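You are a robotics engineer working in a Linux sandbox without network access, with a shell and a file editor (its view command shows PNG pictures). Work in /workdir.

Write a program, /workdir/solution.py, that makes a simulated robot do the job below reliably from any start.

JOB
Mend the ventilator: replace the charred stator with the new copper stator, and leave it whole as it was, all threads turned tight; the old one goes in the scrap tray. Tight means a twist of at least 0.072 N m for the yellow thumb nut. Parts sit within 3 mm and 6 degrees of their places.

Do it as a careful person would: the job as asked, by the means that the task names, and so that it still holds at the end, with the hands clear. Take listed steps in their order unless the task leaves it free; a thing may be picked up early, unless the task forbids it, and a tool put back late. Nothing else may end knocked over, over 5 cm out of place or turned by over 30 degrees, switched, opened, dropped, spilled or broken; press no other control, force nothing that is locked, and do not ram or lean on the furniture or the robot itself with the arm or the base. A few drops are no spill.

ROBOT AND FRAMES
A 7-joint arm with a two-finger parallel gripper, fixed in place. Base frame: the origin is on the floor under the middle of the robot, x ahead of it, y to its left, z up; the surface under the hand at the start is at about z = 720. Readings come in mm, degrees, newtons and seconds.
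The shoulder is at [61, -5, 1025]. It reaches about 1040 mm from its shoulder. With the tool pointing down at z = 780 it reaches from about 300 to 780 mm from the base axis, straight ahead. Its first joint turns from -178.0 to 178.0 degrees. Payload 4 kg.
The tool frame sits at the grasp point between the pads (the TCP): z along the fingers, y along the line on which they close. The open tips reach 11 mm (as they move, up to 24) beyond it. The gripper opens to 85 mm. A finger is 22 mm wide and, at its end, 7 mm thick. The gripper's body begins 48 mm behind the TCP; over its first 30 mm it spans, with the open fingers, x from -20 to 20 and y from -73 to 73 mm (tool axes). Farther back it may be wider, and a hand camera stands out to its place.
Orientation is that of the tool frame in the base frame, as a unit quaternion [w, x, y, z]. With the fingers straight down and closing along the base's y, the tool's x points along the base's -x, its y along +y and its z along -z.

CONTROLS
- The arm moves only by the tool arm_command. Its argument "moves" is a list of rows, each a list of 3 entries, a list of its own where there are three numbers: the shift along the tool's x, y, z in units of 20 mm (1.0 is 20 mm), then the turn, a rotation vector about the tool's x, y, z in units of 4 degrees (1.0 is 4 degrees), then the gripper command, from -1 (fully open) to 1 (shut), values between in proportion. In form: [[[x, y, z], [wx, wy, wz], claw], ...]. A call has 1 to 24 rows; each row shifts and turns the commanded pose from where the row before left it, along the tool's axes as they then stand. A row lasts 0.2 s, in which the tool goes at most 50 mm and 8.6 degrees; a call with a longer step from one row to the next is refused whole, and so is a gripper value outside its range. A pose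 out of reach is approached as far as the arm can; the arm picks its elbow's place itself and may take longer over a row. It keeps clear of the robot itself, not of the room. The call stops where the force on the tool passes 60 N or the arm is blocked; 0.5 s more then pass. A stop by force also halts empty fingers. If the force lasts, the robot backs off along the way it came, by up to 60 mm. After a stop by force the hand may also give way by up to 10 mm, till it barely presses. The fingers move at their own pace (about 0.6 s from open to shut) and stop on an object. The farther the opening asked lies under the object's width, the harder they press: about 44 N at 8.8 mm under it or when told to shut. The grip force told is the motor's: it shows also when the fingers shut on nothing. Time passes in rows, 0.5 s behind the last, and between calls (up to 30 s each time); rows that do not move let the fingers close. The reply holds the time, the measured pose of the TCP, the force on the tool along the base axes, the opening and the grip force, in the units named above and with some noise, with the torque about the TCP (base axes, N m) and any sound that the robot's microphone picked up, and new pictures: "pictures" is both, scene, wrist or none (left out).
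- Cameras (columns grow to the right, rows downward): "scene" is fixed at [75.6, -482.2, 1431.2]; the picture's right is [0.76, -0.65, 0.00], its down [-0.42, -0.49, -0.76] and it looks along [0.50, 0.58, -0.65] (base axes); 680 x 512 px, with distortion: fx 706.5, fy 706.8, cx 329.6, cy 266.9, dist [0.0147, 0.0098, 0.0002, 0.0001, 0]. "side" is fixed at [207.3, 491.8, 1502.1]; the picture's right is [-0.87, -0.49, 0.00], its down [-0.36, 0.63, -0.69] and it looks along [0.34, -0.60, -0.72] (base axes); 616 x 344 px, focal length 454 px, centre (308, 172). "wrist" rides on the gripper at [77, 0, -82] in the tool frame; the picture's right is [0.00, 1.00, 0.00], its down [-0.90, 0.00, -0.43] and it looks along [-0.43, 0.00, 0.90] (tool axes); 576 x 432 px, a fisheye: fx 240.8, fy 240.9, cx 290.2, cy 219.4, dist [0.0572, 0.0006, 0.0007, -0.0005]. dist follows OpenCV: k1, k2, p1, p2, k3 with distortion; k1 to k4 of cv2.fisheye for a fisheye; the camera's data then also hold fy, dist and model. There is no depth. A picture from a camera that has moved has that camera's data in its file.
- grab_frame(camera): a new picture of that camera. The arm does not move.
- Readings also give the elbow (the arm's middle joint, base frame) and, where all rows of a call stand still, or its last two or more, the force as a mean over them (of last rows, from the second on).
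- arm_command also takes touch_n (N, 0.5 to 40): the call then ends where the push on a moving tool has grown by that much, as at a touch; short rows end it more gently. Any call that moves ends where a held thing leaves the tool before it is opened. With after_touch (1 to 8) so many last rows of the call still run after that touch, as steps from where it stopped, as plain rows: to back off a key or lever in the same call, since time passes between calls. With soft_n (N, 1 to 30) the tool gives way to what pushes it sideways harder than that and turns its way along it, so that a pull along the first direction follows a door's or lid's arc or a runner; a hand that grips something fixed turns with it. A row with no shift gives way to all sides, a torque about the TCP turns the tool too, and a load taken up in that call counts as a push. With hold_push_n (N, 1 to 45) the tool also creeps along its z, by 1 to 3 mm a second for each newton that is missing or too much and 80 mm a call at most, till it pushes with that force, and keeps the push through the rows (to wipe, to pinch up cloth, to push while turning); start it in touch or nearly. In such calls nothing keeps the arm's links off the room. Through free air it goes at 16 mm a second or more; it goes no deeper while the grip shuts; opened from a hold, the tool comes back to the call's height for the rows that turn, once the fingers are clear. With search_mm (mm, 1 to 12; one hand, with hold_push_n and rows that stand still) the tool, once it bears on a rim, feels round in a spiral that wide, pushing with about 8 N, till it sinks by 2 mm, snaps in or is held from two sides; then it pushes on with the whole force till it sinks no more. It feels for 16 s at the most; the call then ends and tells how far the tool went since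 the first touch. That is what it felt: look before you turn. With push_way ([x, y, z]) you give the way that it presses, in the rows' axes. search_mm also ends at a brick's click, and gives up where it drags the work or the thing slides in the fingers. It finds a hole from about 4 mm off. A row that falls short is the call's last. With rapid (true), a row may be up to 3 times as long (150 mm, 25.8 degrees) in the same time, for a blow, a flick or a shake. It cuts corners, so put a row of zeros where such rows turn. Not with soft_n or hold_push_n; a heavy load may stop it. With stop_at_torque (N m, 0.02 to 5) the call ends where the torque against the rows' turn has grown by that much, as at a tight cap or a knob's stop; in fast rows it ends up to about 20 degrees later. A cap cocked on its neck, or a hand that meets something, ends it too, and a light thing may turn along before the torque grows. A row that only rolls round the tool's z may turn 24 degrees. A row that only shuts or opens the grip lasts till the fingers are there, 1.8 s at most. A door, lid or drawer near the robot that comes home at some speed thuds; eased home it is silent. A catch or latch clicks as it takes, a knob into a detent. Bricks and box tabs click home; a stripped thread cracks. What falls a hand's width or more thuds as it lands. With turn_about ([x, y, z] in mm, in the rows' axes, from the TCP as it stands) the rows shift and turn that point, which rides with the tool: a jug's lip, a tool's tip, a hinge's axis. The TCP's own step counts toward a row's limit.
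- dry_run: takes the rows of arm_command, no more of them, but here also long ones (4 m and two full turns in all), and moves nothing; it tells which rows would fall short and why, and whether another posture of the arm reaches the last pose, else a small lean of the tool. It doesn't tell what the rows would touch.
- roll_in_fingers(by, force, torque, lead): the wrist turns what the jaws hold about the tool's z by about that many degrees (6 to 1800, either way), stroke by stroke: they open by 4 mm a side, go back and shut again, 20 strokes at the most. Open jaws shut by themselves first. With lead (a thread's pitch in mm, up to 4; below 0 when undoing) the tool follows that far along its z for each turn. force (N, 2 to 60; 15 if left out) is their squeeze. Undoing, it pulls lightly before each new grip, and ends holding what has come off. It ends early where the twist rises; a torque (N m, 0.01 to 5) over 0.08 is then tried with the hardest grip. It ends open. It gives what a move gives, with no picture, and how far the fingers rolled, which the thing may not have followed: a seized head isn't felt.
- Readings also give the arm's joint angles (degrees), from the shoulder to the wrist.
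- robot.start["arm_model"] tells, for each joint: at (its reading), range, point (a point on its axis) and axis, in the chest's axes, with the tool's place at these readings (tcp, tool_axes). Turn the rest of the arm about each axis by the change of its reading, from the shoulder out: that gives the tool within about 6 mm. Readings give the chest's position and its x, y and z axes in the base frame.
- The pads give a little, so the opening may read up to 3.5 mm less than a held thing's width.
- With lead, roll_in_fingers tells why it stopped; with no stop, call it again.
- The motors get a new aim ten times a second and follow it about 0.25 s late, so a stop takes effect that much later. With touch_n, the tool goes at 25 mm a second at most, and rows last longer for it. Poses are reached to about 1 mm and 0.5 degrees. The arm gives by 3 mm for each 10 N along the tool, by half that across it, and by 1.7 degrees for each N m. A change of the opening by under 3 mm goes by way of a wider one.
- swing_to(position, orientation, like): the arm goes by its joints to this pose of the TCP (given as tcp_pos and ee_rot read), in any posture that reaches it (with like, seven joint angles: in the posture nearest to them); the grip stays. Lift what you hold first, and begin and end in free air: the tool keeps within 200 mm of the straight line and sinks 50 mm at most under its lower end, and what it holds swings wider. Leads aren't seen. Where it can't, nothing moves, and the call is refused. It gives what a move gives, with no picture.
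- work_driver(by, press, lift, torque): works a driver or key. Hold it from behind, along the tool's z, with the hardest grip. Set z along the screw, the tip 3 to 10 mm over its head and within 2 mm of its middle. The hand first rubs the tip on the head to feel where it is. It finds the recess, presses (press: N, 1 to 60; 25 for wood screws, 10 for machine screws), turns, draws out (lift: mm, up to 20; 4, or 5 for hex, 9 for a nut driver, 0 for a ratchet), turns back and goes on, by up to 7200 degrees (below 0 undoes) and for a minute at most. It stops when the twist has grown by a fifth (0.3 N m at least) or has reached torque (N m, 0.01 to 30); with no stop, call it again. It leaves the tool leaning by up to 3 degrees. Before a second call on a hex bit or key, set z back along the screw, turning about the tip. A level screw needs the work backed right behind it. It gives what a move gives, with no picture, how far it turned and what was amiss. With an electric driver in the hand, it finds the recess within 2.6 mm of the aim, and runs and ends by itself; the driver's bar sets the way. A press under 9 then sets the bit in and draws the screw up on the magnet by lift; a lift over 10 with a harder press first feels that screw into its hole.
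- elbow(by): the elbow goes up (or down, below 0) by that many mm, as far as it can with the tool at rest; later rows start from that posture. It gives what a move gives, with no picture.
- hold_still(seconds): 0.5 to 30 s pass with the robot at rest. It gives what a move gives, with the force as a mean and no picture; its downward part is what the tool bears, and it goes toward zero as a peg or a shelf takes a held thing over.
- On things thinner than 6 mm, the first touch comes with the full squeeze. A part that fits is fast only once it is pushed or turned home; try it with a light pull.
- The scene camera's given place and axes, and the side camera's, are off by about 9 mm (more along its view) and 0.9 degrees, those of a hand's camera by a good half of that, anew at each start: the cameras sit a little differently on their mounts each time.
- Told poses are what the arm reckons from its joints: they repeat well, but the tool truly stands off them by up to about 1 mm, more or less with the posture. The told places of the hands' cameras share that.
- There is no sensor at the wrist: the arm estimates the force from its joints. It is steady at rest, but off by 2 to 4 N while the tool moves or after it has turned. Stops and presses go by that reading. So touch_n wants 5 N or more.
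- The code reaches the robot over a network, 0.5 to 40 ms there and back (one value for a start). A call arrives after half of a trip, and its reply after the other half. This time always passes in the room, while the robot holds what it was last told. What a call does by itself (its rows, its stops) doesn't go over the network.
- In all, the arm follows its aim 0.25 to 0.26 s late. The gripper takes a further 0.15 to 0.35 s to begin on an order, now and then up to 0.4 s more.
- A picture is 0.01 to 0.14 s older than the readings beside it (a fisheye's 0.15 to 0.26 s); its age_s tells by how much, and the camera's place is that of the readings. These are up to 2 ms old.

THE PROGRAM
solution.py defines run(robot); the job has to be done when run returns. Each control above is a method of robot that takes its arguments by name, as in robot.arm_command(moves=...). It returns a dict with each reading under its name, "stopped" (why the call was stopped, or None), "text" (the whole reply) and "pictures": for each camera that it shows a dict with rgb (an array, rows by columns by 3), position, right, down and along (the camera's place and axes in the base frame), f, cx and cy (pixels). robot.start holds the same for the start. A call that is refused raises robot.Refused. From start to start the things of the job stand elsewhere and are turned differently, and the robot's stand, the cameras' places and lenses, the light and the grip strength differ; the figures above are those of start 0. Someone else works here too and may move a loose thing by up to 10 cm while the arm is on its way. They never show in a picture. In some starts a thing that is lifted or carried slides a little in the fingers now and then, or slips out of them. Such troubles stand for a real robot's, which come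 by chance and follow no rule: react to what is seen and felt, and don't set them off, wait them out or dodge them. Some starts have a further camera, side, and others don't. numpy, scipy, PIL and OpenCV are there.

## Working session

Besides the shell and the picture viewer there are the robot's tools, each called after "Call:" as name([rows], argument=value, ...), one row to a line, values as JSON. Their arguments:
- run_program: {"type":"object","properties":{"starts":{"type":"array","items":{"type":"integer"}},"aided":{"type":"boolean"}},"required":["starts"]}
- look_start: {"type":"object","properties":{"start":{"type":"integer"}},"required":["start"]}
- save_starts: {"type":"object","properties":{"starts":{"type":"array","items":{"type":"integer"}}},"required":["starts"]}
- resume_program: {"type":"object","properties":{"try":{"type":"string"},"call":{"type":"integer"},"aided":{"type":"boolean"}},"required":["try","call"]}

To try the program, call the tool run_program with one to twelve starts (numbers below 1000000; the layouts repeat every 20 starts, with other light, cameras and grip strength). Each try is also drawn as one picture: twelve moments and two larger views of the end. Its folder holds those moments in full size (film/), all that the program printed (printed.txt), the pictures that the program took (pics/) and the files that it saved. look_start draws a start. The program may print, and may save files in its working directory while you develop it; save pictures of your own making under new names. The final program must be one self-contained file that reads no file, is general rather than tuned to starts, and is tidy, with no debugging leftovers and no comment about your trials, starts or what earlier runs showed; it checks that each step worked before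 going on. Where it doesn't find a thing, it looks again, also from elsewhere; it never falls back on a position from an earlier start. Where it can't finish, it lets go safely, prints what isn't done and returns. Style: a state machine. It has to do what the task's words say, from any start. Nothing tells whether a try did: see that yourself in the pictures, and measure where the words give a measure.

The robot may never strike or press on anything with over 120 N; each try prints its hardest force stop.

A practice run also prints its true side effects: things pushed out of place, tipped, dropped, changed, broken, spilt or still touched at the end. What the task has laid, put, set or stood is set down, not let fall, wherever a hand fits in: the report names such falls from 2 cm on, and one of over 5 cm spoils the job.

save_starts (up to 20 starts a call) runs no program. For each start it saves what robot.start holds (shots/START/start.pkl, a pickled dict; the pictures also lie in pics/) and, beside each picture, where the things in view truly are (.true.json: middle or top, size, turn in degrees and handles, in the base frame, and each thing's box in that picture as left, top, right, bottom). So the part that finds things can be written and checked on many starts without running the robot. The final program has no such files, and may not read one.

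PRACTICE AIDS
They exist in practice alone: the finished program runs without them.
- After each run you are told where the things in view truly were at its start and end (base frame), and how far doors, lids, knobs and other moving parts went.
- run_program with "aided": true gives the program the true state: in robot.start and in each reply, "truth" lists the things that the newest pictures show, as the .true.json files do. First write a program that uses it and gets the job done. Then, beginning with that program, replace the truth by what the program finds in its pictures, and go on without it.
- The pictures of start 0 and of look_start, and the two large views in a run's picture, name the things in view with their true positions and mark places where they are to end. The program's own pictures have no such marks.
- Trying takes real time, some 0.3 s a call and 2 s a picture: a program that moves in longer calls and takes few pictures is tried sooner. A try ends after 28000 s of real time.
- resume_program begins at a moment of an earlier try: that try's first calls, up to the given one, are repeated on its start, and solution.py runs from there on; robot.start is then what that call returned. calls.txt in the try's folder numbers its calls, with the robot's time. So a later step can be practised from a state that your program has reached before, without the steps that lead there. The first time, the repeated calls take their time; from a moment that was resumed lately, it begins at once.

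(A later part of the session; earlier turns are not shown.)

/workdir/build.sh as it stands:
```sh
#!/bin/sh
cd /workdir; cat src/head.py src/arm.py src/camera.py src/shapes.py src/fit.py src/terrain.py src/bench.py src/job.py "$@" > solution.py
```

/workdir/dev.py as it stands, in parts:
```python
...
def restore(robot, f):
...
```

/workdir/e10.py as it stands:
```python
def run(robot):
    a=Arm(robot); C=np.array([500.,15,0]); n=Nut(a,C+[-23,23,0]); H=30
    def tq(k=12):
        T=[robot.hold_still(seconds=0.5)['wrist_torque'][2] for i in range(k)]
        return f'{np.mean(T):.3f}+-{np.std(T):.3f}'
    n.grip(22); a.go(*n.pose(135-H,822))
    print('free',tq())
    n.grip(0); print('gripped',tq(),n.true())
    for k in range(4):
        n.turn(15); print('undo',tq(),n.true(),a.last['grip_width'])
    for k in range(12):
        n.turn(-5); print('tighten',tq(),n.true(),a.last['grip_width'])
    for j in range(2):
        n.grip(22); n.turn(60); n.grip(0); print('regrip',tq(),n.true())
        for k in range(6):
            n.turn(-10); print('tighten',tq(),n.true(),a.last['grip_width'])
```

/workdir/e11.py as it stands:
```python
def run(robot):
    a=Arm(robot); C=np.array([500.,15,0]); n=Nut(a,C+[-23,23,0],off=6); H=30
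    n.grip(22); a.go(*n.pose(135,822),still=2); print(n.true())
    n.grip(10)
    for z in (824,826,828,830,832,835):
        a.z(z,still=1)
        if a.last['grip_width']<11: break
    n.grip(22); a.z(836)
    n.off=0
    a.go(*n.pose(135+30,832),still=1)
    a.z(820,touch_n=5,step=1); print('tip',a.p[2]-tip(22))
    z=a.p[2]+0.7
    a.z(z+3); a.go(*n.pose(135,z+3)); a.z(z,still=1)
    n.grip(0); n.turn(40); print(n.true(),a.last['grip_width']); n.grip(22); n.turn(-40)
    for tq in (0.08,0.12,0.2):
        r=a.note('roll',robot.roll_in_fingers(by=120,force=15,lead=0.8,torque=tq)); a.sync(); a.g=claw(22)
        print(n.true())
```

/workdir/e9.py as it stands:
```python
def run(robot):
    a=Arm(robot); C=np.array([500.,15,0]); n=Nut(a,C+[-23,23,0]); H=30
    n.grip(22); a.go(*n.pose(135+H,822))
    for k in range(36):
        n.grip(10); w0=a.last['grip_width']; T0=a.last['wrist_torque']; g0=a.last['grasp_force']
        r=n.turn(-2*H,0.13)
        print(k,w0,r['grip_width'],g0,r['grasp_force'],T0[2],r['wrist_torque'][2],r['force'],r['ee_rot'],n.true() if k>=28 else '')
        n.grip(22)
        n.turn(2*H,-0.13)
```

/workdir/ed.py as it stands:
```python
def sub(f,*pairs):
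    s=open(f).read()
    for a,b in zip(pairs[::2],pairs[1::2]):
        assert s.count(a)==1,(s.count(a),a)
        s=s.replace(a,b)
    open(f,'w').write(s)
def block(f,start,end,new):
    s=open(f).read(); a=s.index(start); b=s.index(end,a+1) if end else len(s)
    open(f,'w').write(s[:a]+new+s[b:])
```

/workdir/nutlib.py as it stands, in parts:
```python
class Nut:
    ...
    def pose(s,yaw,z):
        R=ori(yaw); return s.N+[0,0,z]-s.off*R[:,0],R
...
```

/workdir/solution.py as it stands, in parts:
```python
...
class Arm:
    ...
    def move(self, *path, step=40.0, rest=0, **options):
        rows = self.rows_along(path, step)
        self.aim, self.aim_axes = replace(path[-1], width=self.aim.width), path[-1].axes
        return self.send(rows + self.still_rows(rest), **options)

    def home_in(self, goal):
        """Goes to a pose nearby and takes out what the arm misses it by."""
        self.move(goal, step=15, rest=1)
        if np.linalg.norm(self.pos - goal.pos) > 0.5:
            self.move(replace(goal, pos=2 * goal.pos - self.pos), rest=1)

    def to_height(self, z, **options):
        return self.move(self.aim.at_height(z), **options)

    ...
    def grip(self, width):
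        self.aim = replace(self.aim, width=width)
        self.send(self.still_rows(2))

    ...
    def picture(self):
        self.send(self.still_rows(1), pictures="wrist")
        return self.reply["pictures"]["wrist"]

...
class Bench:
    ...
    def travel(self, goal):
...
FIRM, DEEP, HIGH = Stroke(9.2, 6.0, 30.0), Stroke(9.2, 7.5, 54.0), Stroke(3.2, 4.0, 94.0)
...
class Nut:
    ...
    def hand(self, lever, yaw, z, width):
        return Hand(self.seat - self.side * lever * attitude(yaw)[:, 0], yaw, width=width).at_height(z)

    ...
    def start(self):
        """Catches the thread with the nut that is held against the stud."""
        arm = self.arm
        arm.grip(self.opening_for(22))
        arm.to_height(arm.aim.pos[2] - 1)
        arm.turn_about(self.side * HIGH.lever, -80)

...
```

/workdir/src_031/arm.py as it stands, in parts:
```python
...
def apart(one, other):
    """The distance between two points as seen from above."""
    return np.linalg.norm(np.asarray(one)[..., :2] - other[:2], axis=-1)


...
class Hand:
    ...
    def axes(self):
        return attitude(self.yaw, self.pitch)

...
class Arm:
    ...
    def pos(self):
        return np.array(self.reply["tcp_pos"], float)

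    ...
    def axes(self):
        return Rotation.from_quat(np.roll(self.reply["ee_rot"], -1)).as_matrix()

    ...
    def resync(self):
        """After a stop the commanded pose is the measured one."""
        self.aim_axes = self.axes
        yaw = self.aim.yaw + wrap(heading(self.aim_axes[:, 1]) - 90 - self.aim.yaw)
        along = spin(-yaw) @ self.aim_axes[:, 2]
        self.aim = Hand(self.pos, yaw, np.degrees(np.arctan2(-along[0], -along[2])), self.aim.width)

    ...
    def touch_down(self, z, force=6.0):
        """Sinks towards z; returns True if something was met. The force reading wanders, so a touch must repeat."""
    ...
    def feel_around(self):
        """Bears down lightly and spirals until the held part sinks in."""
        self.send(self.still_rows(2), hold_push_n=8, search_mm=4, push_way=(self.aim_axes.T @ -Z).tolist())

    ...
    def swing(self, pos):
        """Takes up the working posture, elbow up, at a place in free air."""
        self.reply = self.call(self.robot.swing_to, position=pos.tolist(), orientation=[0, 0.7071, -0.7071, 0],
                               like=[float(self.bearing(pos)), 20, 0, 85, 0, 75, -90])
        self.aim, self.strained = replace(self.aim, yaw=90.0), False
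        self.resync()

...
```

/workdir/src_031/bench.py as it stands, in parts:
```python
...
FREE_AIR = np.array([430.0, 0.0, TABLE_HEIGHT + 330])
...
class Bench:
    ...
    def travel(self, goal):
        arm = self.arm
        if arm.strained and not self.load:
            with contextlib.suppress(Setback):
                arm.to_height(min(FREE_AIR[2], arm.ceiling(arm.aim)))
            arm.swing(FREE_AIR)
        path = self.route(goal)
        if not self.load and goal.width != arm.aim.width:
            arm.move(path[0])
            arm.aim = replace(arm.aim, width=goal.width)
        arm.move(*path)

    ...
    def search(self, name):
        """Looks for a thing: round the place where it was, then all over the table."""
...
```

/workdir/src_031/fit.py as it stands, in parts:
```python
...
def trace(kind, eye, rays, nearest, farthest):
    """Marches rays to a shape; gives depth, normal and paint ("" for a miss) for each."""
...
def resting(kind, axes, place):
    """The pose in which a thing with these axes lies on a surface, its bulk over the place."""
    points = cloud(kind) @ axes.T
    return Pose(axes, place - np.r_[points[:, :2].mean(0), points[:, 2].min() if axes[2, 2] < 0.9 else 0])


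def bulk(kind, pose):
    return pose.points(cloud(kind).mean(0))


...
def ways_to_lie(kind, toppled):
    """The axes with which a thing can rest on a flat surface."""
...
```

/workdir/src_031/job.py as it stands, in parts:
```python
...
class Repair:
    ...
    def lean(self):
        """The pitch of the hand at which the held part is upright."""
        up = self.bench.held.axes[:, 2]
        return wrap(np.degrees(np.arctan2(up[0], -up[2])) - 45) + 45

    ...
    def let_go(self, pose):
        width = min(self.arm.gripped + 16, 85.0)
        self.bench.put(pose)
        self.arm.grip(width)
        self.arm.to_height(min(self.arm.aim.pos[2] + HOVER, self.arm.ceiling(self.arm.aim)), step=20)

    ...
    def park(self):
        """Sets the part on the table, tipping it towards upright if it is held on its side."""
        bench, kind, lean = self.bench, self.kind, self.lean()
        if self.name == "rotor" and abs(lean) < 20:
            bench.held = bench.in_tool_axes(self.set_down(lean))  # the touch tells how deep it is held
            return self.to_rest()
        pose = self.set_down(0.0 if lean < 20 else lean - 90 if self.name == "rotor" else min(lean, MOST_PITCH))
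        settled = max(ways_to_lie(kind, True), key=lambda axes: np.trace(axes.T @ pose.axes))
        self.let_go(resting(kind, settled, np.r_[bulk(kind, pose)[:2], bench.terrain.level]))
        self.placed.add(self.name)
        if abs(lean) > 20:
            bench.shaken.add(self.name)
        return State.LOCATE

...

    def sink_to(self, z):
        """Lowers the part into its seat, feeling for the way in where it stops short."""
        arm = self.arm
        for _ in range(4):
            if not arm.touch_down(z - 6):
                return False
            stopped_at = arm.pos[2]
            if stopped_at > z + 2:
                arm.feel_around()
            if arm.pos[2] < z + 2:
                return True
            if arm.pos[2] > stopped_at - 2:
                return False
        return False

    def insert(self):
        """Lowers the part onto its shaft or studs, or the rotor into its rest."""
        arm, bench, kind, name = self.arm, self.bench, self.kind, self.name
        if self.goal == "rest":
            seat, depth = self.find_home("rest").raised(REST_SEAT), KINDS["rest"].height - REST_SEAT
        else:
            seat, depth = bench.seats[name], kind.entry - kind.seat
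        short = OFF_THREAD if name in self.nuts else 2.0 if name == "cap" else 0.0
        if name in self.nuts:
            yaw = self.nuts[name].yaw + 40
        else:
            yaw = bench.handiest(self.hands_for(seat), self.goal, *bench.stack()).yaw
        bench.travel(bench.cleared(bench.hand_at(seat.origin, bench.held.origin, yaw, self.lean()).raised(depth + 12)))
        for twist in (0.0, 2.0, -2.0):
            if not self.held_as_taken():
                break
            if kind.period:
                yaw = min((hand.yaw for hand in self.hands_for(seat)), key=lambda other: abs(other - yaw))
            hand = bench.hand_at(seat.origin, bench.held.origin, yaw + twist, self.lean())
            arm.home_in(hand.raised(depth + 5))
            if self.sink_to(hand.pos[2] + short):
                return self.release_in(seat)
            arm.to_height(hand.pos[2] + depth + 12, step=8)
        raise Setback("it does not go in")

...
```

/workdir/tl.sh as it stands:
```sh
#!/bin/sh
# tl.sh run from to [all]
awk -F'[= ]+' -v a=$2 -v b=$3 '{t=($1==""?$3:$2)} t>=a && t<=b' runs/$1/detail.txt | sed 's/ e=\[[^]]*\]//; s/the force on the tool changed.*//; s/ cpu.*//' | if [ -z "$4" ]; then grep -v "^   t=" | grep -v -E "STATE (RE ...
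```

```bash
cd /workdir; python3 - <<'E'
from ed import *
block('src/job.py','    def sink_to(self, z):','    def insert(self):','''    def sink_to(self, z):
        """Lowers the part into its seat, feeling for the way in where it stops short."""
        arm, axis, stopped_at = self.arm, self.arm.pos, np.inf
        while arm.touch_down(z - 12) and apart(arm.pos, axis) < 5:
            if not z + 2 < arm.pos[2] < stopped_at - 2:
                return -4.5 < arm.pos[2] - z <= 2
            stopped_at = arm.pos[2]
            arm.feel_around()
        return False

''')
sub('src/job.py',
'''        settled = max(ways_to_lie(kind, True), key=lambda axes: np.trace(axes.T @ pose.axes))
        self.let_go(resting(kind, settled, np.r_[bulk(kind, pose)[:2], bench.terrain.level]))
        self.placed.add(self.name)
        if abs(lean) > 20:
''','''        self.let_go(pose)
        self.placed.add(self.name)
        if max(abs(lean), pose.tilt) > 5:
''',
'''        bench, kind, lean = self.bench, self.kind, self.lean()
''','''        bench, lean = self.bench, self.lean()
''')
sub('src/bench.py',
'''            arm.swing(FREE_AIR)
        path''','''            arm.swing(FREE_AIR)
        if np.linalg.norm(arm.pos - arm.aim.pos) > 2.5:
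            arm.resync()
        path''')
E
grep -n "def park" -A16 src_026/job.py; python3 - <<'E'
import re,glob,numpy as np
for f in sorted(glob.glob('/workdir/runs/031_*/detail.txt')):
    E=[]
    for l in open(f):
        m=re.search(r'e=\[([^\]]*)\].*\[\'pictur',l)
        if m: E.append(np.linalg.norm(list(map(float,m.group(1).split()))))
    print(f[-22:],np.percentile(E,[50,90,97,100]).round(1))
E
./build.sh dev.py
```

```text
342:    def park(self):
343-        """Sets the part on the table, tipping it towards upright if it is held on its side."""
344-        pose = self.set_down(min(self.lean(), MOST_PITCH) if self.lean() > 20 else 0.0)
345-        if self.name == "rotor":  # it cannot stand there, but the touch has told how deep it is held
346-            self.bench.held = self.bench.in_tool_axes(pose)
347-            return State.INSERT
348-        settled = max(ways_to_lie(self.kind, True), key=lambda axes: np.trace(axes.T @ pose.axes))
349-        self.let_go(resting(self.kind, settled, np.r_[bulk(self.kind, pose)[:2], self.bench.terrain.level]))
350-        self.placed.add(self.name)
351-        return State.LOCATE
352-
353-    def find_home(self, home):
354-        bench = self.bench
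355-        bench.find(home, lambda: bench.overlook(bench.poses[home].origin, self.arm.bearing(bench.poses[home].origin) + 90, 130))
356-        return bench.poses[home]
357-
358-    def scrap(self):
31_start109/detail.txt [1.1 2.4 5.5 8.1]
31_start111/detail.txt [0.9 1.6 2.2 2.4]
31_start114/detail.txt [0.9 1.4 1.7 2.5]
31_start116/detail.txt [0.9 1.9 2.4 2.9]
```

Call:
run_program(starts=[119,100,105,106,117,118])

```text
start 119: the program ran to its end; ended at 1154 s after 581 calls; force stops 0; side effects: none; picture: runs/032_start119/film.png
truly, at the start (base frame, mm): copper stator middle [536.0, 306.0, 739.0], turned -103.0 degrees; small rotor middle [450.0, 15.0, 799.0], turned -90.0 degrees; bearing bridge middle [450.0, 15.0, 801.0], turned -90.0 degrees; brown oil collar middle [450.0, 15.0, 818.0], turned -90.0 degrees; blue impeller middle [450.0, 4.0, 835.0], turned -90.0 degrees; yellow thumb nut middle [427.0, 38.0, 799.0], turned -90.0 degrees; white nose cap middle [450.0, 15.0, 857.0], turned -90.0 degrees; charred stator middle [450.0, 15.0, 777.0], turned -90.0 degrees; scrap top [590.0, -215.0, 724.0], turned -90.0 degrees
truly, at the end (base frame, mm): copper stator middle [449.0, 15.0, 777.0], turned -89.0 degrees; small rotor middle [450.0, 15.0, 799.0], turned -89.0 degrees; bearing bridge middle [450.0, 16.0, 801.0], turned -90.0 degrees; brown oil collar middle [450.0, 15.0, 818.0], turned -85.0 degrees; blue impeller middle [450.0, 5.0, 835.0], turned -90.0 degrees; yellow thumb nut middle [473.0, -8.0, 799.0], turned -80.0 degrees; yellow thumb nut middle [427.0, 38.0, 799.0], turned -65.0 degrees; white nose cap middle [450.0, 15.0, 857.0], turned -82.0 degrees; charred stator middle [592.0, -215.0, 743.0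], turned -135.0 degrees; scrap top [590.0, -215.0, 724.0], turned -90.0 degrees; rotor rest middle [568.0, 144.0, 731.0], turned -90.0 degrees; ventilator leaflet middle [738.0, 93.0, 853.0], turned -86.0 degrees; scrap tray middle [590.0, -215.0, 734.0], turned -90.0 degrees
The ventilator is mended, and the charred stator is in the scrap tray.

start 100: the program ran to its end; ended at 1135 s after 572 calls; force stops 0; side effects: none; picture: runs/032_start100/film.png
truly, at the start (base frame, mm): copper stator middle [581.0, 241.0, 739.0], turned -89.0 degrees; small rotor middle [500.0, 15.0, 799.0], turned -90.0 degrees; bearing bridge middle [500.0, 15.0, 801.0], turned -90.0 degrees; brown oil collar middle [500.0, 15.0, 818.0], turned -90.0 degrees; blue impeller middle [500.0, 4.0, 835.0], turned -90.0 degrees; yellow thumb nut middle [477.0, 38.0, 799.0], turned -90.0 degrees; white nose cap middle [500.0, 15.0, 857.0], turned -90.0 degrees; charred stator middle [500.0, 15.0, 777.0], turned -90.0 degrees; scrap top [640.0, -215.0, 724.0], turned -90.0 degrees; rotor rest middle [620.0, 145.0, 731.0], turned -90.0 degrees
truly, at the end (base frame, mm): copper stator middle [500.0, 15.0, 777.0], turned -90.0 degrees; small rotor middle [500.0, 15.0, 799.0], turned -90.0 degrees; bearing bridge middle [500.0, 15.0, 801.0], turned -90.0 degrees; brown oil collar middle [500.0, 15.0, 818.0], turned -83.0 degrees; blue impeller middle [500.0, 4.0, 835.0], turned -90.0 degrees; yellow thumb nut middle [523.0, -8.0, 799.0], turned -70.0 degrees; yellow thumb nut middle [477.0, 38.0, 799.0], turned 7.0 degrees; white nose cap middle [500.0, 15.0, 857.0], turned -92.0 degrees; charred stator middle [642.0, -215.0, 743.0], turned -136.0 degrees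; scrap top [640.0, -215.0, 724.0], turned -90.0 degrees; rotor rest middle [620.0, 145.0, 731.0], turned -90.0 degrees; ventilator leaflet middle [814.0, 15.0, 853.0], turned -90.0 degrees; scrap tray middle [640.0, -215.0, 734.0], turned -90.0 degrees
The ventilator is mended, and the charred stator is in the scrap tray.

start 105: the program ran to its end; ended at 1198 s after 594 calls; force stops 0; side effects: none; picture: runs/032_start105/film.png
truly, at the start (base frame, mm): copper stator middle [720.0, 286.0, 739.0], turned -131.0 degrees; small rotor middle [500.0, 15.0, 799.0], turned -90.0 degrees; bearing bridge middle [500.0, 15.0, 801.0], turned -90.0 degrees; brown oil collar middle [500.0, 15.0, 818.0], turned -90.0 degrees; blue impeller middle [500.0, 4.0, 835.0], turned -90.0 degrees; yellow thumb nut middle [523.0, -8.0, 799.0], turned -90.0 degrees; yellow thumb nut middle [477.0, 38.0, 799.0], turned -90.0 degrees; white nose cap middle [500.0, 15.0, 857.0], turned -90.0 degrees; charred stator middle [500.0, 15.0, 777.0], turned -90.0 degrees; scrap top [640.0, -215.0, 724.0], turned -90.0 degrees
truly, at the end (base frame, mm): copper stator middle [500.0, 15.0, 777.0], turned 91.0 degrees; small rotor middle [500.0, 15.0, 799.0], turned -89.0 degrees; bearing bridge middle [500.0, 15.0, 801.0], turned -91.0 degrees; brown oil collar middle [500.0, 15.0, 818.0], turned -84.0 degrees; blue impeller middle [500.0, 4.0, 835.0], turned -90.0 degrees; yellow thumb nut middle [523.0, -8.0, 799.0], turned -62.0 degrees; yellow thumb nut middle [477.0, 38.0, 799.0], turned -38.0 degrees; white nose cap middle [500.0, 15.0, 857.0], turned -85.0 degrees; charred stator middle [642.0, -215.0, 743.0], turned -135.0 degrees; scrap top [641.0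, -215.0, 724.0], turned -90.0 degrees; rotor rest middle [615.0, 151.0, 731.0], turned -88.0 degrees; ventilator leaflet middle [814.0, 15.0, 853.0], turned -90.0 degrees; scrap tray middle [641.0, -215.0, 734.0], turned -90.0 degrees
t=536 SINK rotor False 5.9
t=562 SINK rotor False 5.0
t=588 SINK rotor False 4.1
t=589 SETBACK INSERT [('rotor', 'rest')] it does not go in at [118.2 134.5 136.6]
The ventilator is mended, and the charred stator is in the scrap tray.

start 106: the program ran to its end; ended at 1178 s after 595 calls; force stops 0; side effects: none; picture: runs/032_start106/film.png
truly, at the start (base frame, mm): copper stator middle [714.0, 184.0, 739.0], turned -114.0 degrees; small rotor middle [450.0, -85.0, 799.0], turned -90.0 degrees; bearing bridge middle [450.0, -85.0, 801.0], turned -90.0 degrees; brown oil collar middle [450.0, -85.0, 818.0], turned -90.0 degrees; blue impeller middle [450.0, -96.0, 835.0], turned -90.0 degrees; yellow thumb nut middle [427.0, -62.0, 799.0], turned -90.0 degrees; white nose cap middle [450.0, -85.0, 857.0], turned -90.0 degrees; charred stator middle [450.0, -85.0, 777.0], turned -90.0 degrees; scrap top [590.0, -315.0, 724.0], turned -90.0 degrees; scrap tray middle [590.0, -315.0, 734.0], turned -90.0 degrees
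truly, at the end (base frame, mm): copper stator middle [450.0, -86.0, 777.0], turned -90.0 degrees; small rotor middle [450.0, -85.0, 799.0], turned -88.0 degrees; bearing bridge middle [450.0, -85.0, 801.0], turned -90.0 degrees; brown oil collar middle [451.0, -85.0, 818.0], turned -93.0 degrees; blue impeller middle [450.0, -96.0, 835.0], turned -90.0 degrees; yellow thumb nut middle [473.0, -108.0, 799.0], turned -92.0 degrees; yellow thumb nut middle [427.0, -62.0, 799.0], turned -75.0 degrees; white nose cap middle [450.0, -85.0, 857.0], turned -85.0 degrees; charred stator middle [592.0, -316.0, 743.0], turned -45.0 degrees; scrap top [590.0, -315.0, 724.0], turned -90.0 degrees; rotor rest middle [570.0, 45.0, 731.0], turned -90.0 degrees; ventilator leaflet middle [765.0, -86.0, 853.0], turned -90.0 degrees; scrap tray middle [590.0, -315.0, 734.0], turned -90.0 degrees
t=608 SEE bridge free 0.06 [ 403.1 -315.6  719.6] yaw 91.4 tilt 0 d [-6.3  9.6  0. ]  cpu 0.6
The ventilator is mended, and the charred stator is in the scrap tray.

start 117: the program ran to its end; ended at 1131 s after 552 calls; force stops 0; side effects: none; picture: runs/032_start117/film.png
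truly, at the start (base frame, mm): copper stator middle [575.0, 312.0, 739.0], turned -119.0 degrees; small rotor middle [550.0, 65.0, 799.0], turned -90.0 degrees; bearing bridge middle [550.0, 65.0, 801.0], turned -90.0 degrees; brown oil collar middle [550.0, 65.0, 818.0], turned -90.0 degrees; blue impeller middle [550.0, 54.0, 835.0], turned -90.0 degrees; yellow thumb nut middle [573.0, 42.0, 799.0], turned -90.0 degrees; yellow thumb nut middle [527.0, 88.0, 799.0], turned -90.0 degrees; white nose cap middle [550.0, 65.0, 857.0], turned -90.0 degrees; charred stator middle [550.0, 65.0, 777.0], turned -90.0 degrees; scrap top [690.0, -165.0, 724.0], turned -90.0 degrees
truly, at the end (base frame, mm): copper stator middle [550.0, 65.0, 777.0], turned -89.0 degrees; small rotor middle [550.0, 65.0, 799.0], turned -92.0 degrees; bearing bridge middle [550.0, 65.0, 801.0], turned -90.0 degrees; brown oil collar middle [550.0, 65.0, 818.0], turned -97.0 degrees; blue impeller middle [550.0, 54.0, 835.0], turned -91.0 degrees; yellow thumb nut middle [573.0, 42.0, 799.0], turned -70.0 degrees; yellow thumb nut middle [527.0, 88.0, 799.0], turned -62.0 degrees; white nose cap middle [550.0, 65.0, 857.0], turned -86.0 degrees; charred stator middle [691.0, -164.0, 743.0], turned -136.0 degrees; scrap top [691.0, -166.0, 724.0], turned -90.0 degrees; rotor rest middle [670.0, 195.0, 731.0], turned -90.0 degrees; ventilator leaflet middle [864.0, 65.0, 853.0], turned -90.0 degrees; scrap tray middle [691.0, -166.0, 734.0], turned -90.0 degrees
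The ventilator is mended, and the charred stator is in the scrap tray.

start 118: the program ran to its end; ended at 1122 s after 567 calls; force stops 0; side effects: none; picture: runs/032_start118/film.png
truly, at the start (base frame, mm): copper stator middle [459.0, 143.0, 739.0], turned -110.0 degrees; small rotor middle [500.0, -35.0, 799.0], turned -90.0 degrees; bearing bridge middle [500.0, -35.0, 801.0], turned -90.0 degrees; brown oil collar middle [500.0, -35.0, 818.0], turned -90.0 degrees; blue impeller middle [500.0, -46.0, 835.0], turned -90.0 degrees; yellow thumb nut middle [477.0, -12.0, 799.0], turned -90.0 degrees; white nose cap middle [500.0, -35.0, 857.0], turned -90.0 degrees; charred stator middle [500.0, -35.0, 777.0], turned -90.0 degrees; scrap top [640.0, -265.0, 724.0], turned -90.0 degrees; rotor rest middle [620.0, 95.0, 731.0], turned -90.0 degrees
truly, at the end (base frame, mm): copper stator middle [500.0, -35.0, 777.0], turned -90.0 degrees; small rotor middle [500.0, -35.0, 799.0], turned -90.0 degrees; bearing bridge middle [500.0, -35.0, 801.0], turned -90.0 degrees; brown oil collar middle [500.0, -35.0, 818.0], turned -89.0 degrees; blue impeller middle [500.0, -46.0, 835.0], turned -90.0 degrees; yellow thumb nut middle [523.0, -58.0, 799.0], turned -65.0 degrees; yellow thumb nut middle [477.0, -12.0, 799.0], turned -66.0 degrees; white nose cap middle [500.0, -35.0, 857.0], turned -98.0 degrees; charred stator middle [640.0, -265.0, 743.0], turned -45.0 degrees; scrap top [640.0, -265.0, 724.0], turned -90.0 degrees; rotor rest middle [619.0, 96.0, 731.0], turned -90.0 degrees; ventilator leaflet middle [794.0, 48.0, 853.0], turned -91.0 degrees; scrap tray middle [640.0, -265.0, 734.0], turned -90.0 degrees
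The ventilator is mended, and the charred stator is in the scrap tray.
```

```bash
cd /workdir; ./tl.sh 032_start105 495 540 all | sed 's/ j=\[[^]]*\]//' | cut -c1-150; ./tl.sh 032_start105 540 620 | cut -c1-150; ./tl.sh 032_start106 600 660 | cut -c1-150; grep -h -o "heard: [a-z ,]*" runs/03[12]_*/detail.txt | sort | uniq -c; for r in runs/032_*; do grep -E "NUT (wrench|height)|STATE SCREW" $r/detail.txt | sed -n '/STATE SCREW/,$p' | sed 's/^t=[0-9]* NUT \(.\)[a-z_]* /\1/; s/.*STATE SCREW.*/|/; s/w1.0/S/; s/w0.0/t/' | tr '\n' ' '; echo; done
```

```text
   t=495 n=2 p=[500.2  15.  895.4] y=134.8 pi=0 F=[-1.9, 0.6, 0.7] w=24.4 gf=0.1 []  
   t=496 n=2 p=[500.2  15.  895.4] y=134.8 pi=0 F=[-1.8, 0.7, 0.8] w=24.4 gf=0.0 []  
   t=500 n=15 p=[500.4  14.9 850. ] y=134.8 pi=0 F=[-0.5, -0.4, 0.3] w=24.4 gf=0.0 ['touch_']  
   t=501 n=2 p=[500.4  14.9 850. ] y=134.8 pi=0 F=[-0.5, -0.4, 0.8] w=5.6 gf=39.7 []  
t=501 STATE LIFT [('rotor', 'rest')] 1
   t=504 n=13 p=[500.5  15.4 915.4] y=134.8 pi=0 F=[0.8, 0.1, -3.8] w=5.6 gf=39.6 ['touch_']  
t=504 STATE INSERT [('rotor', 'rest')] 1
   t=507 n=10 p=[606.9 193.7 848.5] y=104.6 pi=0 F=[0.0, 0.0, -2.5] w=5.6 gf=39.5 []  
   t=508 n=1 p=[606.8 194.  849.2] y=104.6 pi=0 F=[0.3, -0.1, -3.0] w=5.6 gf=39.5 ['pictur']  
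t=508 PIC 25 rotor_insert
t=508 SEE rest free 0.71 [620.4 144.7 720. ] yaw 0.0 tilt 0 d [ 0.4 -0.1  0. ] 
   t=510 n=9 p=[620.7 145.2 856.6] y=150.2 pi=0 F=[1.7, 1.5, -2.0] w=5.6 gf=39.8 []  
   t=511 n=1 p=[620.7 145.3 856.5] y=150.2 pi=0 F=[1.5, 1.3, -2.3] w=5.6 gf=39.3 ['pictur']  
t=511 PIC 26 rotor_insert
t=511 HELD rotor True [ -0.1   0.  103. ] [1.2 0.2 0. ] 0.0 0.44 [ 3.2 -2.3  0. ] 
   t=513 n=2 p=[619.7 146.3 849.5] y=150.2 pi=0 F=[1.9, 0.9, -2.2] w=5.6 gf=39.7 []  
   t=514 n=2 p=[619.4 145.1 850.3] y=150.2 pi=0 F=[2.1, 1.3, -1.8] w=5.6 gf=39.9 []  
   t=515 n=9 p=[619.4 145.  842.7] y=150.3 pi=0 F=[-0.7, -0.5, -0.6] w=5.6 gf=39.5 ['touch_'] stopped in row 5: 
   t=516 n=7 p=[619.5 145.1 842.7] y=150.3 pi=0 F=[0.3, -0.6, -0.2] w=5.6 gf=39.5 ['touch_'] stopped in row 3: 
   t=533 n=2 p=[619.6 145.4 841.8] y=150.5 pi=0 F=[-0.3, -1.7, 5.3] w=5.6 gf=39.4 ['hold_p', 'search', 'push_w']  ['the tool went since th
   t=534 n=6 p=[619.4 145.9 841.8] y=150.5 pi=0 F=[-0.8, -1.2, -0.1] w=5.6 gf=39.4 ['touch_'] stopped in row 3: 
   t=536 n=6 p=[619.6 147.1 841.9] y=150.6 pi=0 F=[-0.8, -0.5, 0.2] w=5.6 gf=39.2 ['touch_'] stopped in row 3: 
t=536 SINK rotor False 5.9
   t=536 n=2 p=[618.9 147.3 856.7] y=150.6 pi=0 F=[-0.5, 0.8, -1.7] w=5.6 gf=39.4 []  
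   t=537 n=1 p=[618.8 147.  857. ] y=150.6 pi=0 F=[-0.1, 0.9, -1.5] w=5.6 gf=39.7 ['pictur']  
t=537 PIC 27 rotor_insert
t=537 HELD rotor True [  1.1   0.2 103. ] [0.2 0.  0. ] 0.0 0.47 [ 0.3 -0.3  0. ] 
   t=538 n=2 p=[618.3 146.1 849.5] y=152.2 pi=0 F=[0.1, 0.7, 0.0] w=5.6 gf=39.3 []  
   t=539 n=2 p=[620.  144.9 850.6] y=152.2 pi=0 F=[-0.8, 0.9, 0.8] w=5.6 gf=38.9 []  
t=562 SINK rotor False 5.0
#28 t=564 HELD rotor True [  1.3   0.2 103. ] [1.  0.1 0. ] 0.0 0.47 [ 1.7 -1.1  0. ] 
t=588 SINK rotor False 4.1
t=589 SETBACK INSERT [('rotor', 'rest')] it does not go in at [118.2 134.5 136.6]
t=589 STATE PARK [('rotor', 'rest')] 2
t=594 STATE INSERT [('rotor', 'rest')] 2
#29 t=598 SEE rest free 0.71 [617.6 149.6 720. ] yaw 0.0 tilt 0 d [-2.8  4.9  0. ] 
#30 t=602 HELD rotor True [  2.3   0.3 107.3] [-0.7 -0.1  0. ] 0.0 0.51 [-1.2  0.9 -0. ] 
t=607 SINK rotor True -0.4
#31 t=610 SEE rotor free 0.45 [616.5 150.5 733. ] yaw 0.0 tilt 0 d [-1.   0.9  0. ] 
#32 t=615 SEE old stator spindle 0.32 [500.1  14.7 756.8] yaw -135.9 tilt 0 d [ 0.   0.  -1.1] 
t=615 STATE PICK [('old stator', 'tray')] 1
t=600 SINK rotor True 0.2
#35 t=604 SEE rotor spindle 0.50 [449.5 -84.8 746.8] yaw 29.7 tilt 0 d [0.  0.  0.2] 
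#36 t=608 SEE bridge free 0.06 [ 403.1 -315.6  719.6] yaw 91.4 tilt 0 d [-6.3  9.6  0. ] 
#37 #38 #39 t=624 SPOT bridge 0.56 [ -61.1 -170.6    0. ] yaw 115 tilt 0 
#40 #41 #42 #43 t=650 INSPECT bridge True 0.46 [ 388.6 -256.   732.6] yaw 115 tilt 0 
     11 heard: pop
     11 heard: snap
      1 heard: thud
| h4.8 h0.0 S S S h-0.2 | h4.5 h-0.2 S S S h-0.1 
| h4.6 h0.0 S S S h0.0 | h4.6 h0.0 S S S h0.1 
| h4.8 h0.0 t t t S S S h-0.2 | h4.3 h-0.1 S S S h-0.3 
| h4.4 h-0.1 S S S h-0.3 | h4.6 h-0.1 S S S h0.1 
| h4.5 h-0.1 S S S h0.2 | h4.7 h0.1 S S S h0.0 
| h4.7 h0.0 S S S h0.0 | h5.0 h0.3 h0.2 S S S h0.3 
```

View /workdir/runs/032_start105/film.png

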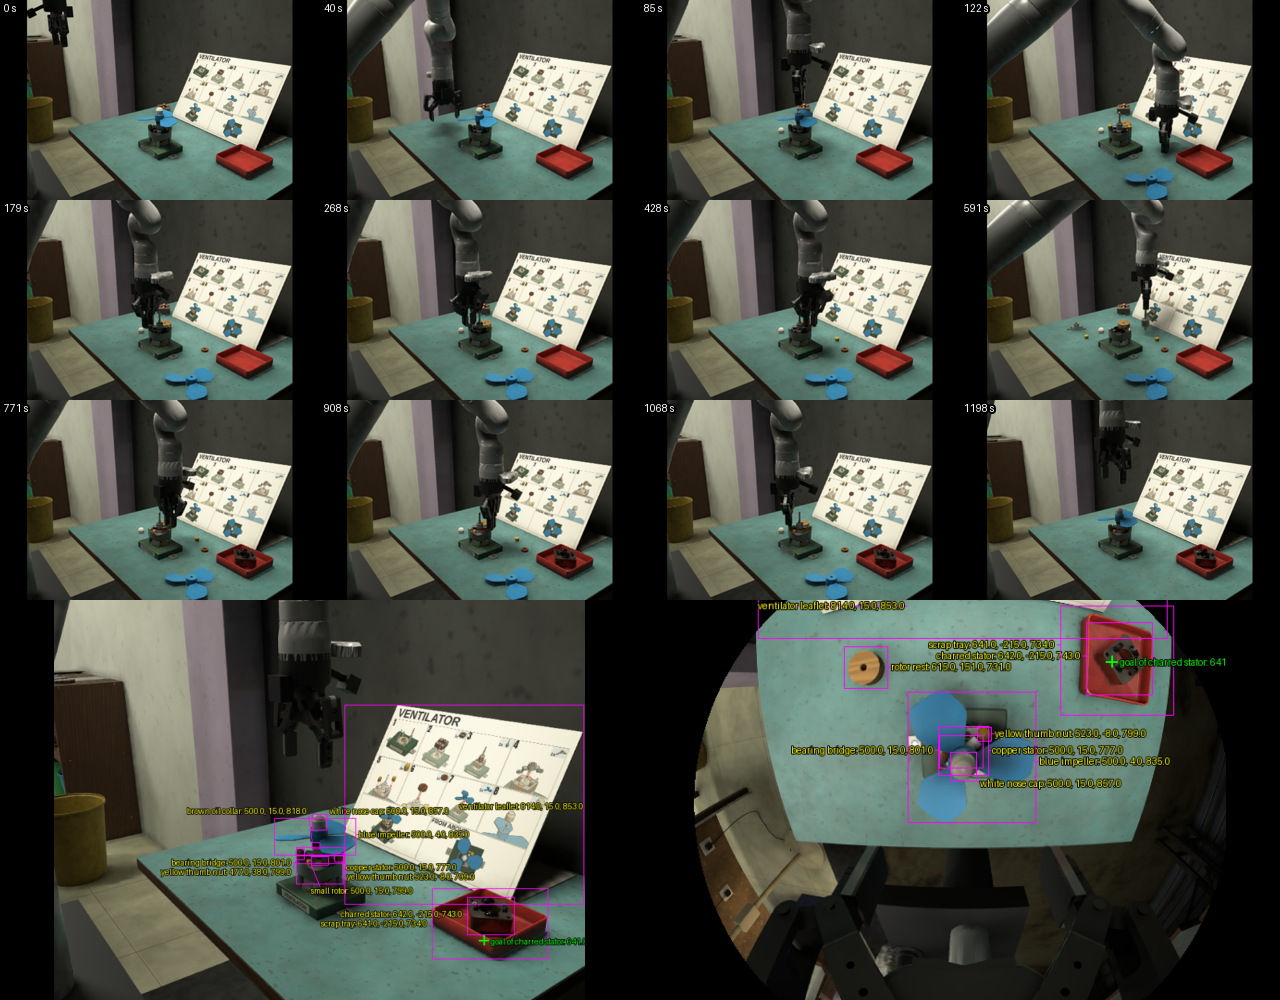

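```bash
cd /workdir; grep -l roll_in e*.py; grep -n -B6 -A6 "roll_in" e9.py e10.py e11.py 2>/dev/null | cut -c1-170 | head -70; grep -n -E "STATE LOCATE \[\('collar', 'ventilator'" runs/032_start118/detail.txt | head -1; head -3 runs/032_start118/calls.txt; ls runs/032_start118/snap* | tail -9
```

```text
e11.py
e5.py
e11.py-10-    a.go(*n.pose(135+30,832),still=1)
e11.py-11-    a.z(820,touch_n=5,step=1); print('tip',a.p[2]-tip(22))
e11.py-12-    z=a.p[2]+0.7
e11.py-13-    a.z(z+3); a.go(*n.pose(135,z+3)); a.z(z,still=1)
e11.py-14-    n.grip(0); n.turn(40); print(n.true(),a.last['grip_width']); n.grip(22); n.turn(-40)
e11.py-15-    for tq in (0.08,0.12,0.2):
e11.py:16:        r=a.note('roll',robot.roll_in_fingers(by=120,force=15,lead=0.8,torque=tq)); a.sync(); a.g=claw(22)
e11.py-17-        print(n.true())
687:t=1025 STATE LOCATE [('collar', 'ventilator')] 0
1 12.4 s swing_to
2 13.1 s arm_command
3 13.8 s arm_command
runs/032_start118/snap0838.2.pk
runs/032_start118/snap1022.7.pk
runs/032_start118/snap1024.6.pk
runs/032_start118/snap1050.1.pk
runs/032_start118/snap1050.9.pk
runs/032_start118/snap1076.9.pk
runs/032_start118/snap1077.7.pk
runs/032_start118/snap1111.5.pk
runs/032_start118/snap1112.2.pk
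```

```bash
cd /workdir; cat e11.py nutlib.py | cut -c1-170; awk '$2>1020 && $2<1028' runs/032_start118/calls.txt; grep -n "t=102[2-5]" runs/032_start118/detail.txt | cut -c1-120
```

```text
def run(robot):
    a=Arm(robot); C=np.array([500.,15,0]); n=Nut(a,C+[-23,23,0],off=6); H=30
    n.grip(22); a.go(*n.pose(135,822),still=2); print(n.true())
    n.grip(10)
    for z in (824,826,828,830,832,835):
        a.z(z,still=1)
        if a.last['grip_width']<11: break
    n.grip(22); a.z(836)
    n.off=0
    a.go(*n.pose(135+30,832),still=1)
    a.z(820,touch_n=5,step=1); print('tip',a.p[2]-tip(22))
    z=a.p[2]+0.7
    a.z(z+3); a.go(*n.pose(135,z+3)); a.z(z,still=1)
    n.grip(0); n.turn(40); print(n.true(),a.last['grip_width']); n.grip(22); n.turn(-40)
    for tq in (0.08,0.12,0.2):
        r=a.note('roll',robot.roll_in_fingers(by=120,force=15,lead=0.8,torque=tq)); a.sync(); a.g=claw(22)
        print(n.true())
class Nut:
    def __init__(s,a,N,off=8): s.a=a; s.N=np.array(N,float); s.off=off
    def pose(s,yaw,z):
        R=ori(yaw); return s.N+[0,0,z]-s.off*R[:,0],R
    def turn(s,d,dz=0,st=10,still=0,**kw):
        a=s.a; n=int(np.ceil(abs(d)/st))
        r=a.r.arm_command(moves=[[[0,0,dz/n/20],[0,0,-d/n/4],a.g]]*n+[[[0,0,0],[0,0,0],a.g]]*still,turn_about=[s.off,0,0],**kw); a.last=r
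        if r['stopped']: a.sync(); a.note('turn',r)
        else:
            P=a.cp+s.off*a.cR[:,0]; a.cR=Rz(d)@a.cR; a.cp=P-s.off*a.cR[:,0]-[0,0,dz]
            if 'heard' in r['text']: a.note('turn',r)
        return r
    def grip(s,w):
        a=s.a; a.g=claw(w); a.last=a.r.arm_command(moves=[[[0,0,0],[0,0,0],a.g]]*2)
    def true(s):
        r=s.a.r.arm_command(moves=[[[0,0,0],[0,0,0],s.a.g]],pictures='wrist')
        return [(t['centre'][2],t['yaw']) for t in r['truth'] if 'nut' in t['name'] and np.hypot(*(np.array(t['centre'])-s.N)[:2])<8]
497 1020.7 s arm_command
498 1021.4 s arm_command
499 1022.7 s arm_command
500 1023.9 s arm_command
501 1024.6 s arm_command
502 1025.7 s arm_command
681:   t=1023 n=2 p=[475.   -8.4 858. ] e=[-0.5  0.7  0.3] y=135.4 pi=-0 F=[1.6, -0.6, -2.3] w=30.8 gf=0.1 j=[  2  28   
682:t=1023 STATE LOCATE [('nut 1', 'ventilator')] 1
683:   t=1024 n=3 p=[474.2  -8.5 867.7] e=[-0.8  0.5  0.4] y=135.1 pi=0 F=[2.2, -0.3, -1.6] w=30.8 gf=0.1 j=[  2  27   5
684:   t=1025 n=1 p=[474.2  -8.5 867.5] e=[-0.8  0.5  0.2] y=135.1 pi=0 F=[2.1, -0.6, -1.9] w=30.8 gf=0.1 j=[  2  27   5
685:t=1025 PIC 44 nut1_locate
686:t=1025 SEE nut 1 spindle 0.59 [477.8 -11.8 789.9] yaw 135.1 tilt 0 d [ 0.   0.  -1.4]  cpu 0.2
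687:t=1025 STATE LOCATE [('collar', 'ventilator')] 0
```

```bash
cd /workdir; cat > t_tight.py <<'E'

def run(robot):
    import glob
    t = robot.start['time_s']
    f = min(glob.glob(f'/workdir/runs/{BASE}/snap*.pk'), key=lambda f: abs(float(f.split('snap')[1][:-3]) - t))
    j = restore(robot, f); a = j.arm
    def true(n):
        a.picture()
        return [(t['centre'][2], t['yaw']) for t in a.reply['truth'] if 'nut' in t['name'] and apart(np.array(t['centre']), n.seat) < 8]
    for name in ('nut 1', 'nut 2'):
        n = j.nuts[name]
        j.bench.travel(n.hand(0, n.yaw, n.top + 30, 22.0)); print(name, 'as left', true(n))
        for tq in (0.08, 0.11, 0.14, 0.22):
            a.home_in(n.hand(0, n.yaw, n.top - HIGH.depth, 22.0))
            a.reply = robot.roll_in_fingers(by=60, force=15, lead=0.8, torque=tq)
            txt = [l for l in a.reply['text'].split('\n') if 'roll' in l or 'twist' in l or 'heard' in l]
            a.resync(); a.grip(22.0); a.to_height(n.top + 20); a.move(n.hand(0, n.yaw, n.top + 20, 22.0))
            print('  torque', tq, true(n), str(txt)[:200])
E
./build.sh dev.py; echo "BASE='032_start118'" >> solution.py; cat t_tight.py >> solution.py
```

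```text
(no output)
```

Call:
resume_program(try="032_start118", call=501, aided=true)

```text
start 118: the program ran to its end; ended at 1126 s after 56 calls; force stops 0; side effects: none; picture: runs/033_start118/film.png
truly, at the start (base frame, mm): copper stator middle [459.0, 143.0, 739.0], turned -110.0 degrees; small rotor middle [500.0, -35.0, 799.0], turned -90.0 degrees; bearing bridge middle [500.0, -35.0, 801.0], turned -90.0 degrees; brown oil collar middle [500.0, -35.0, 818.0], turned -90.0 degrees; blue impeller middle [500.0, -46.0, 835.0], turned -90.0 degrees; yellow thumb nut middle [477.0, -12.0, 799.0], turned -90.0 degrees; white nose cap middle [500.0, -35.0, 857.0], turned -90.0 degrees; charred stator middle [500.0, -35.0, 777.0], turned -90.0 degrees; scrap top [640.0, -265.0, 724.0], turned -90.0 degrees; rotor rest middle [620.0, 95.0, 731.0], turned -90.0 degrees
truly, at the end (base frame, mm): copper stator middle [500.0, -35.0, 777.0], turned -90.0 degrees; small rotor middle [500.0, -35.0, 799.0], turned -90.0 degrees; bearing bridge middle [500.0, -35.0, 801.0], turned -90.0 degrees; brown oil collar middle [610.0, -134.0, 724.0], turned -104.0 degrees; blue impeller middle [424.0, -283.0, 731.0], turned -127.0 degrees; yellow thumb nut middle [523.0, -58.0, 799.0], turned -72.0 degrees; yellow thumb nut middle [477.0, -12.0, 799.0], turned -71.0 degrees; white nose cap middle [520.0, -186.0, 730.0], turned -112.0 degrees; charred stator middle [640.0, -265.0, 743.0], turned -45.0 degrees; scrap top [640.0, -265.0, 724.0], turned -90.0 degrees; rotor rest middle [619.0, 96.0, 731.0], turned -90.0 degrees; scrap tray middle [640.0, -265.0, 734.0], turned -90.0 degrees; ventilator leaflet middle [794.0, 48.0, 853.0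], turned -91.0 degrees
nut 1 as left [(799.0, -66.0)]
  torque 0.08 [(799.0, -70.0)] ['fingers rolled: 1.0', 'stopped: the twist at the wrist rose to the torque asked for']
  torque 0.11 [(799.0, -70.0)] ['fingers rolled: 0.0']
  torque 0.14 [(799.0, -71.0)] ['fingers rolled: 1.0']
  torque 0.22 [(799.0, -71.0)] ['fingers rolled: 0.0']
nut 2 as left [(799.0, -65.0)]
  torque 0.08 [(799.0, -65.0)] ['fingers rolled: 0.0']
  torque 0.11 [(799.0, -65.0)] ['fingers rolled: 0.0']
  torque 0.14 [(799.0, -65.0)] ['fingers rolled: 0.0']
  torque 0.22 [(799.0, -72.0)] ['fingers rolled: 2.0', 'stopped: the twist at the wrist rose to the torque asked for']
```

```bash
cd /workdir; ./build.sh dev.py; rm -rf src_034; cp -r src src_034
```

```text
(no output)
```

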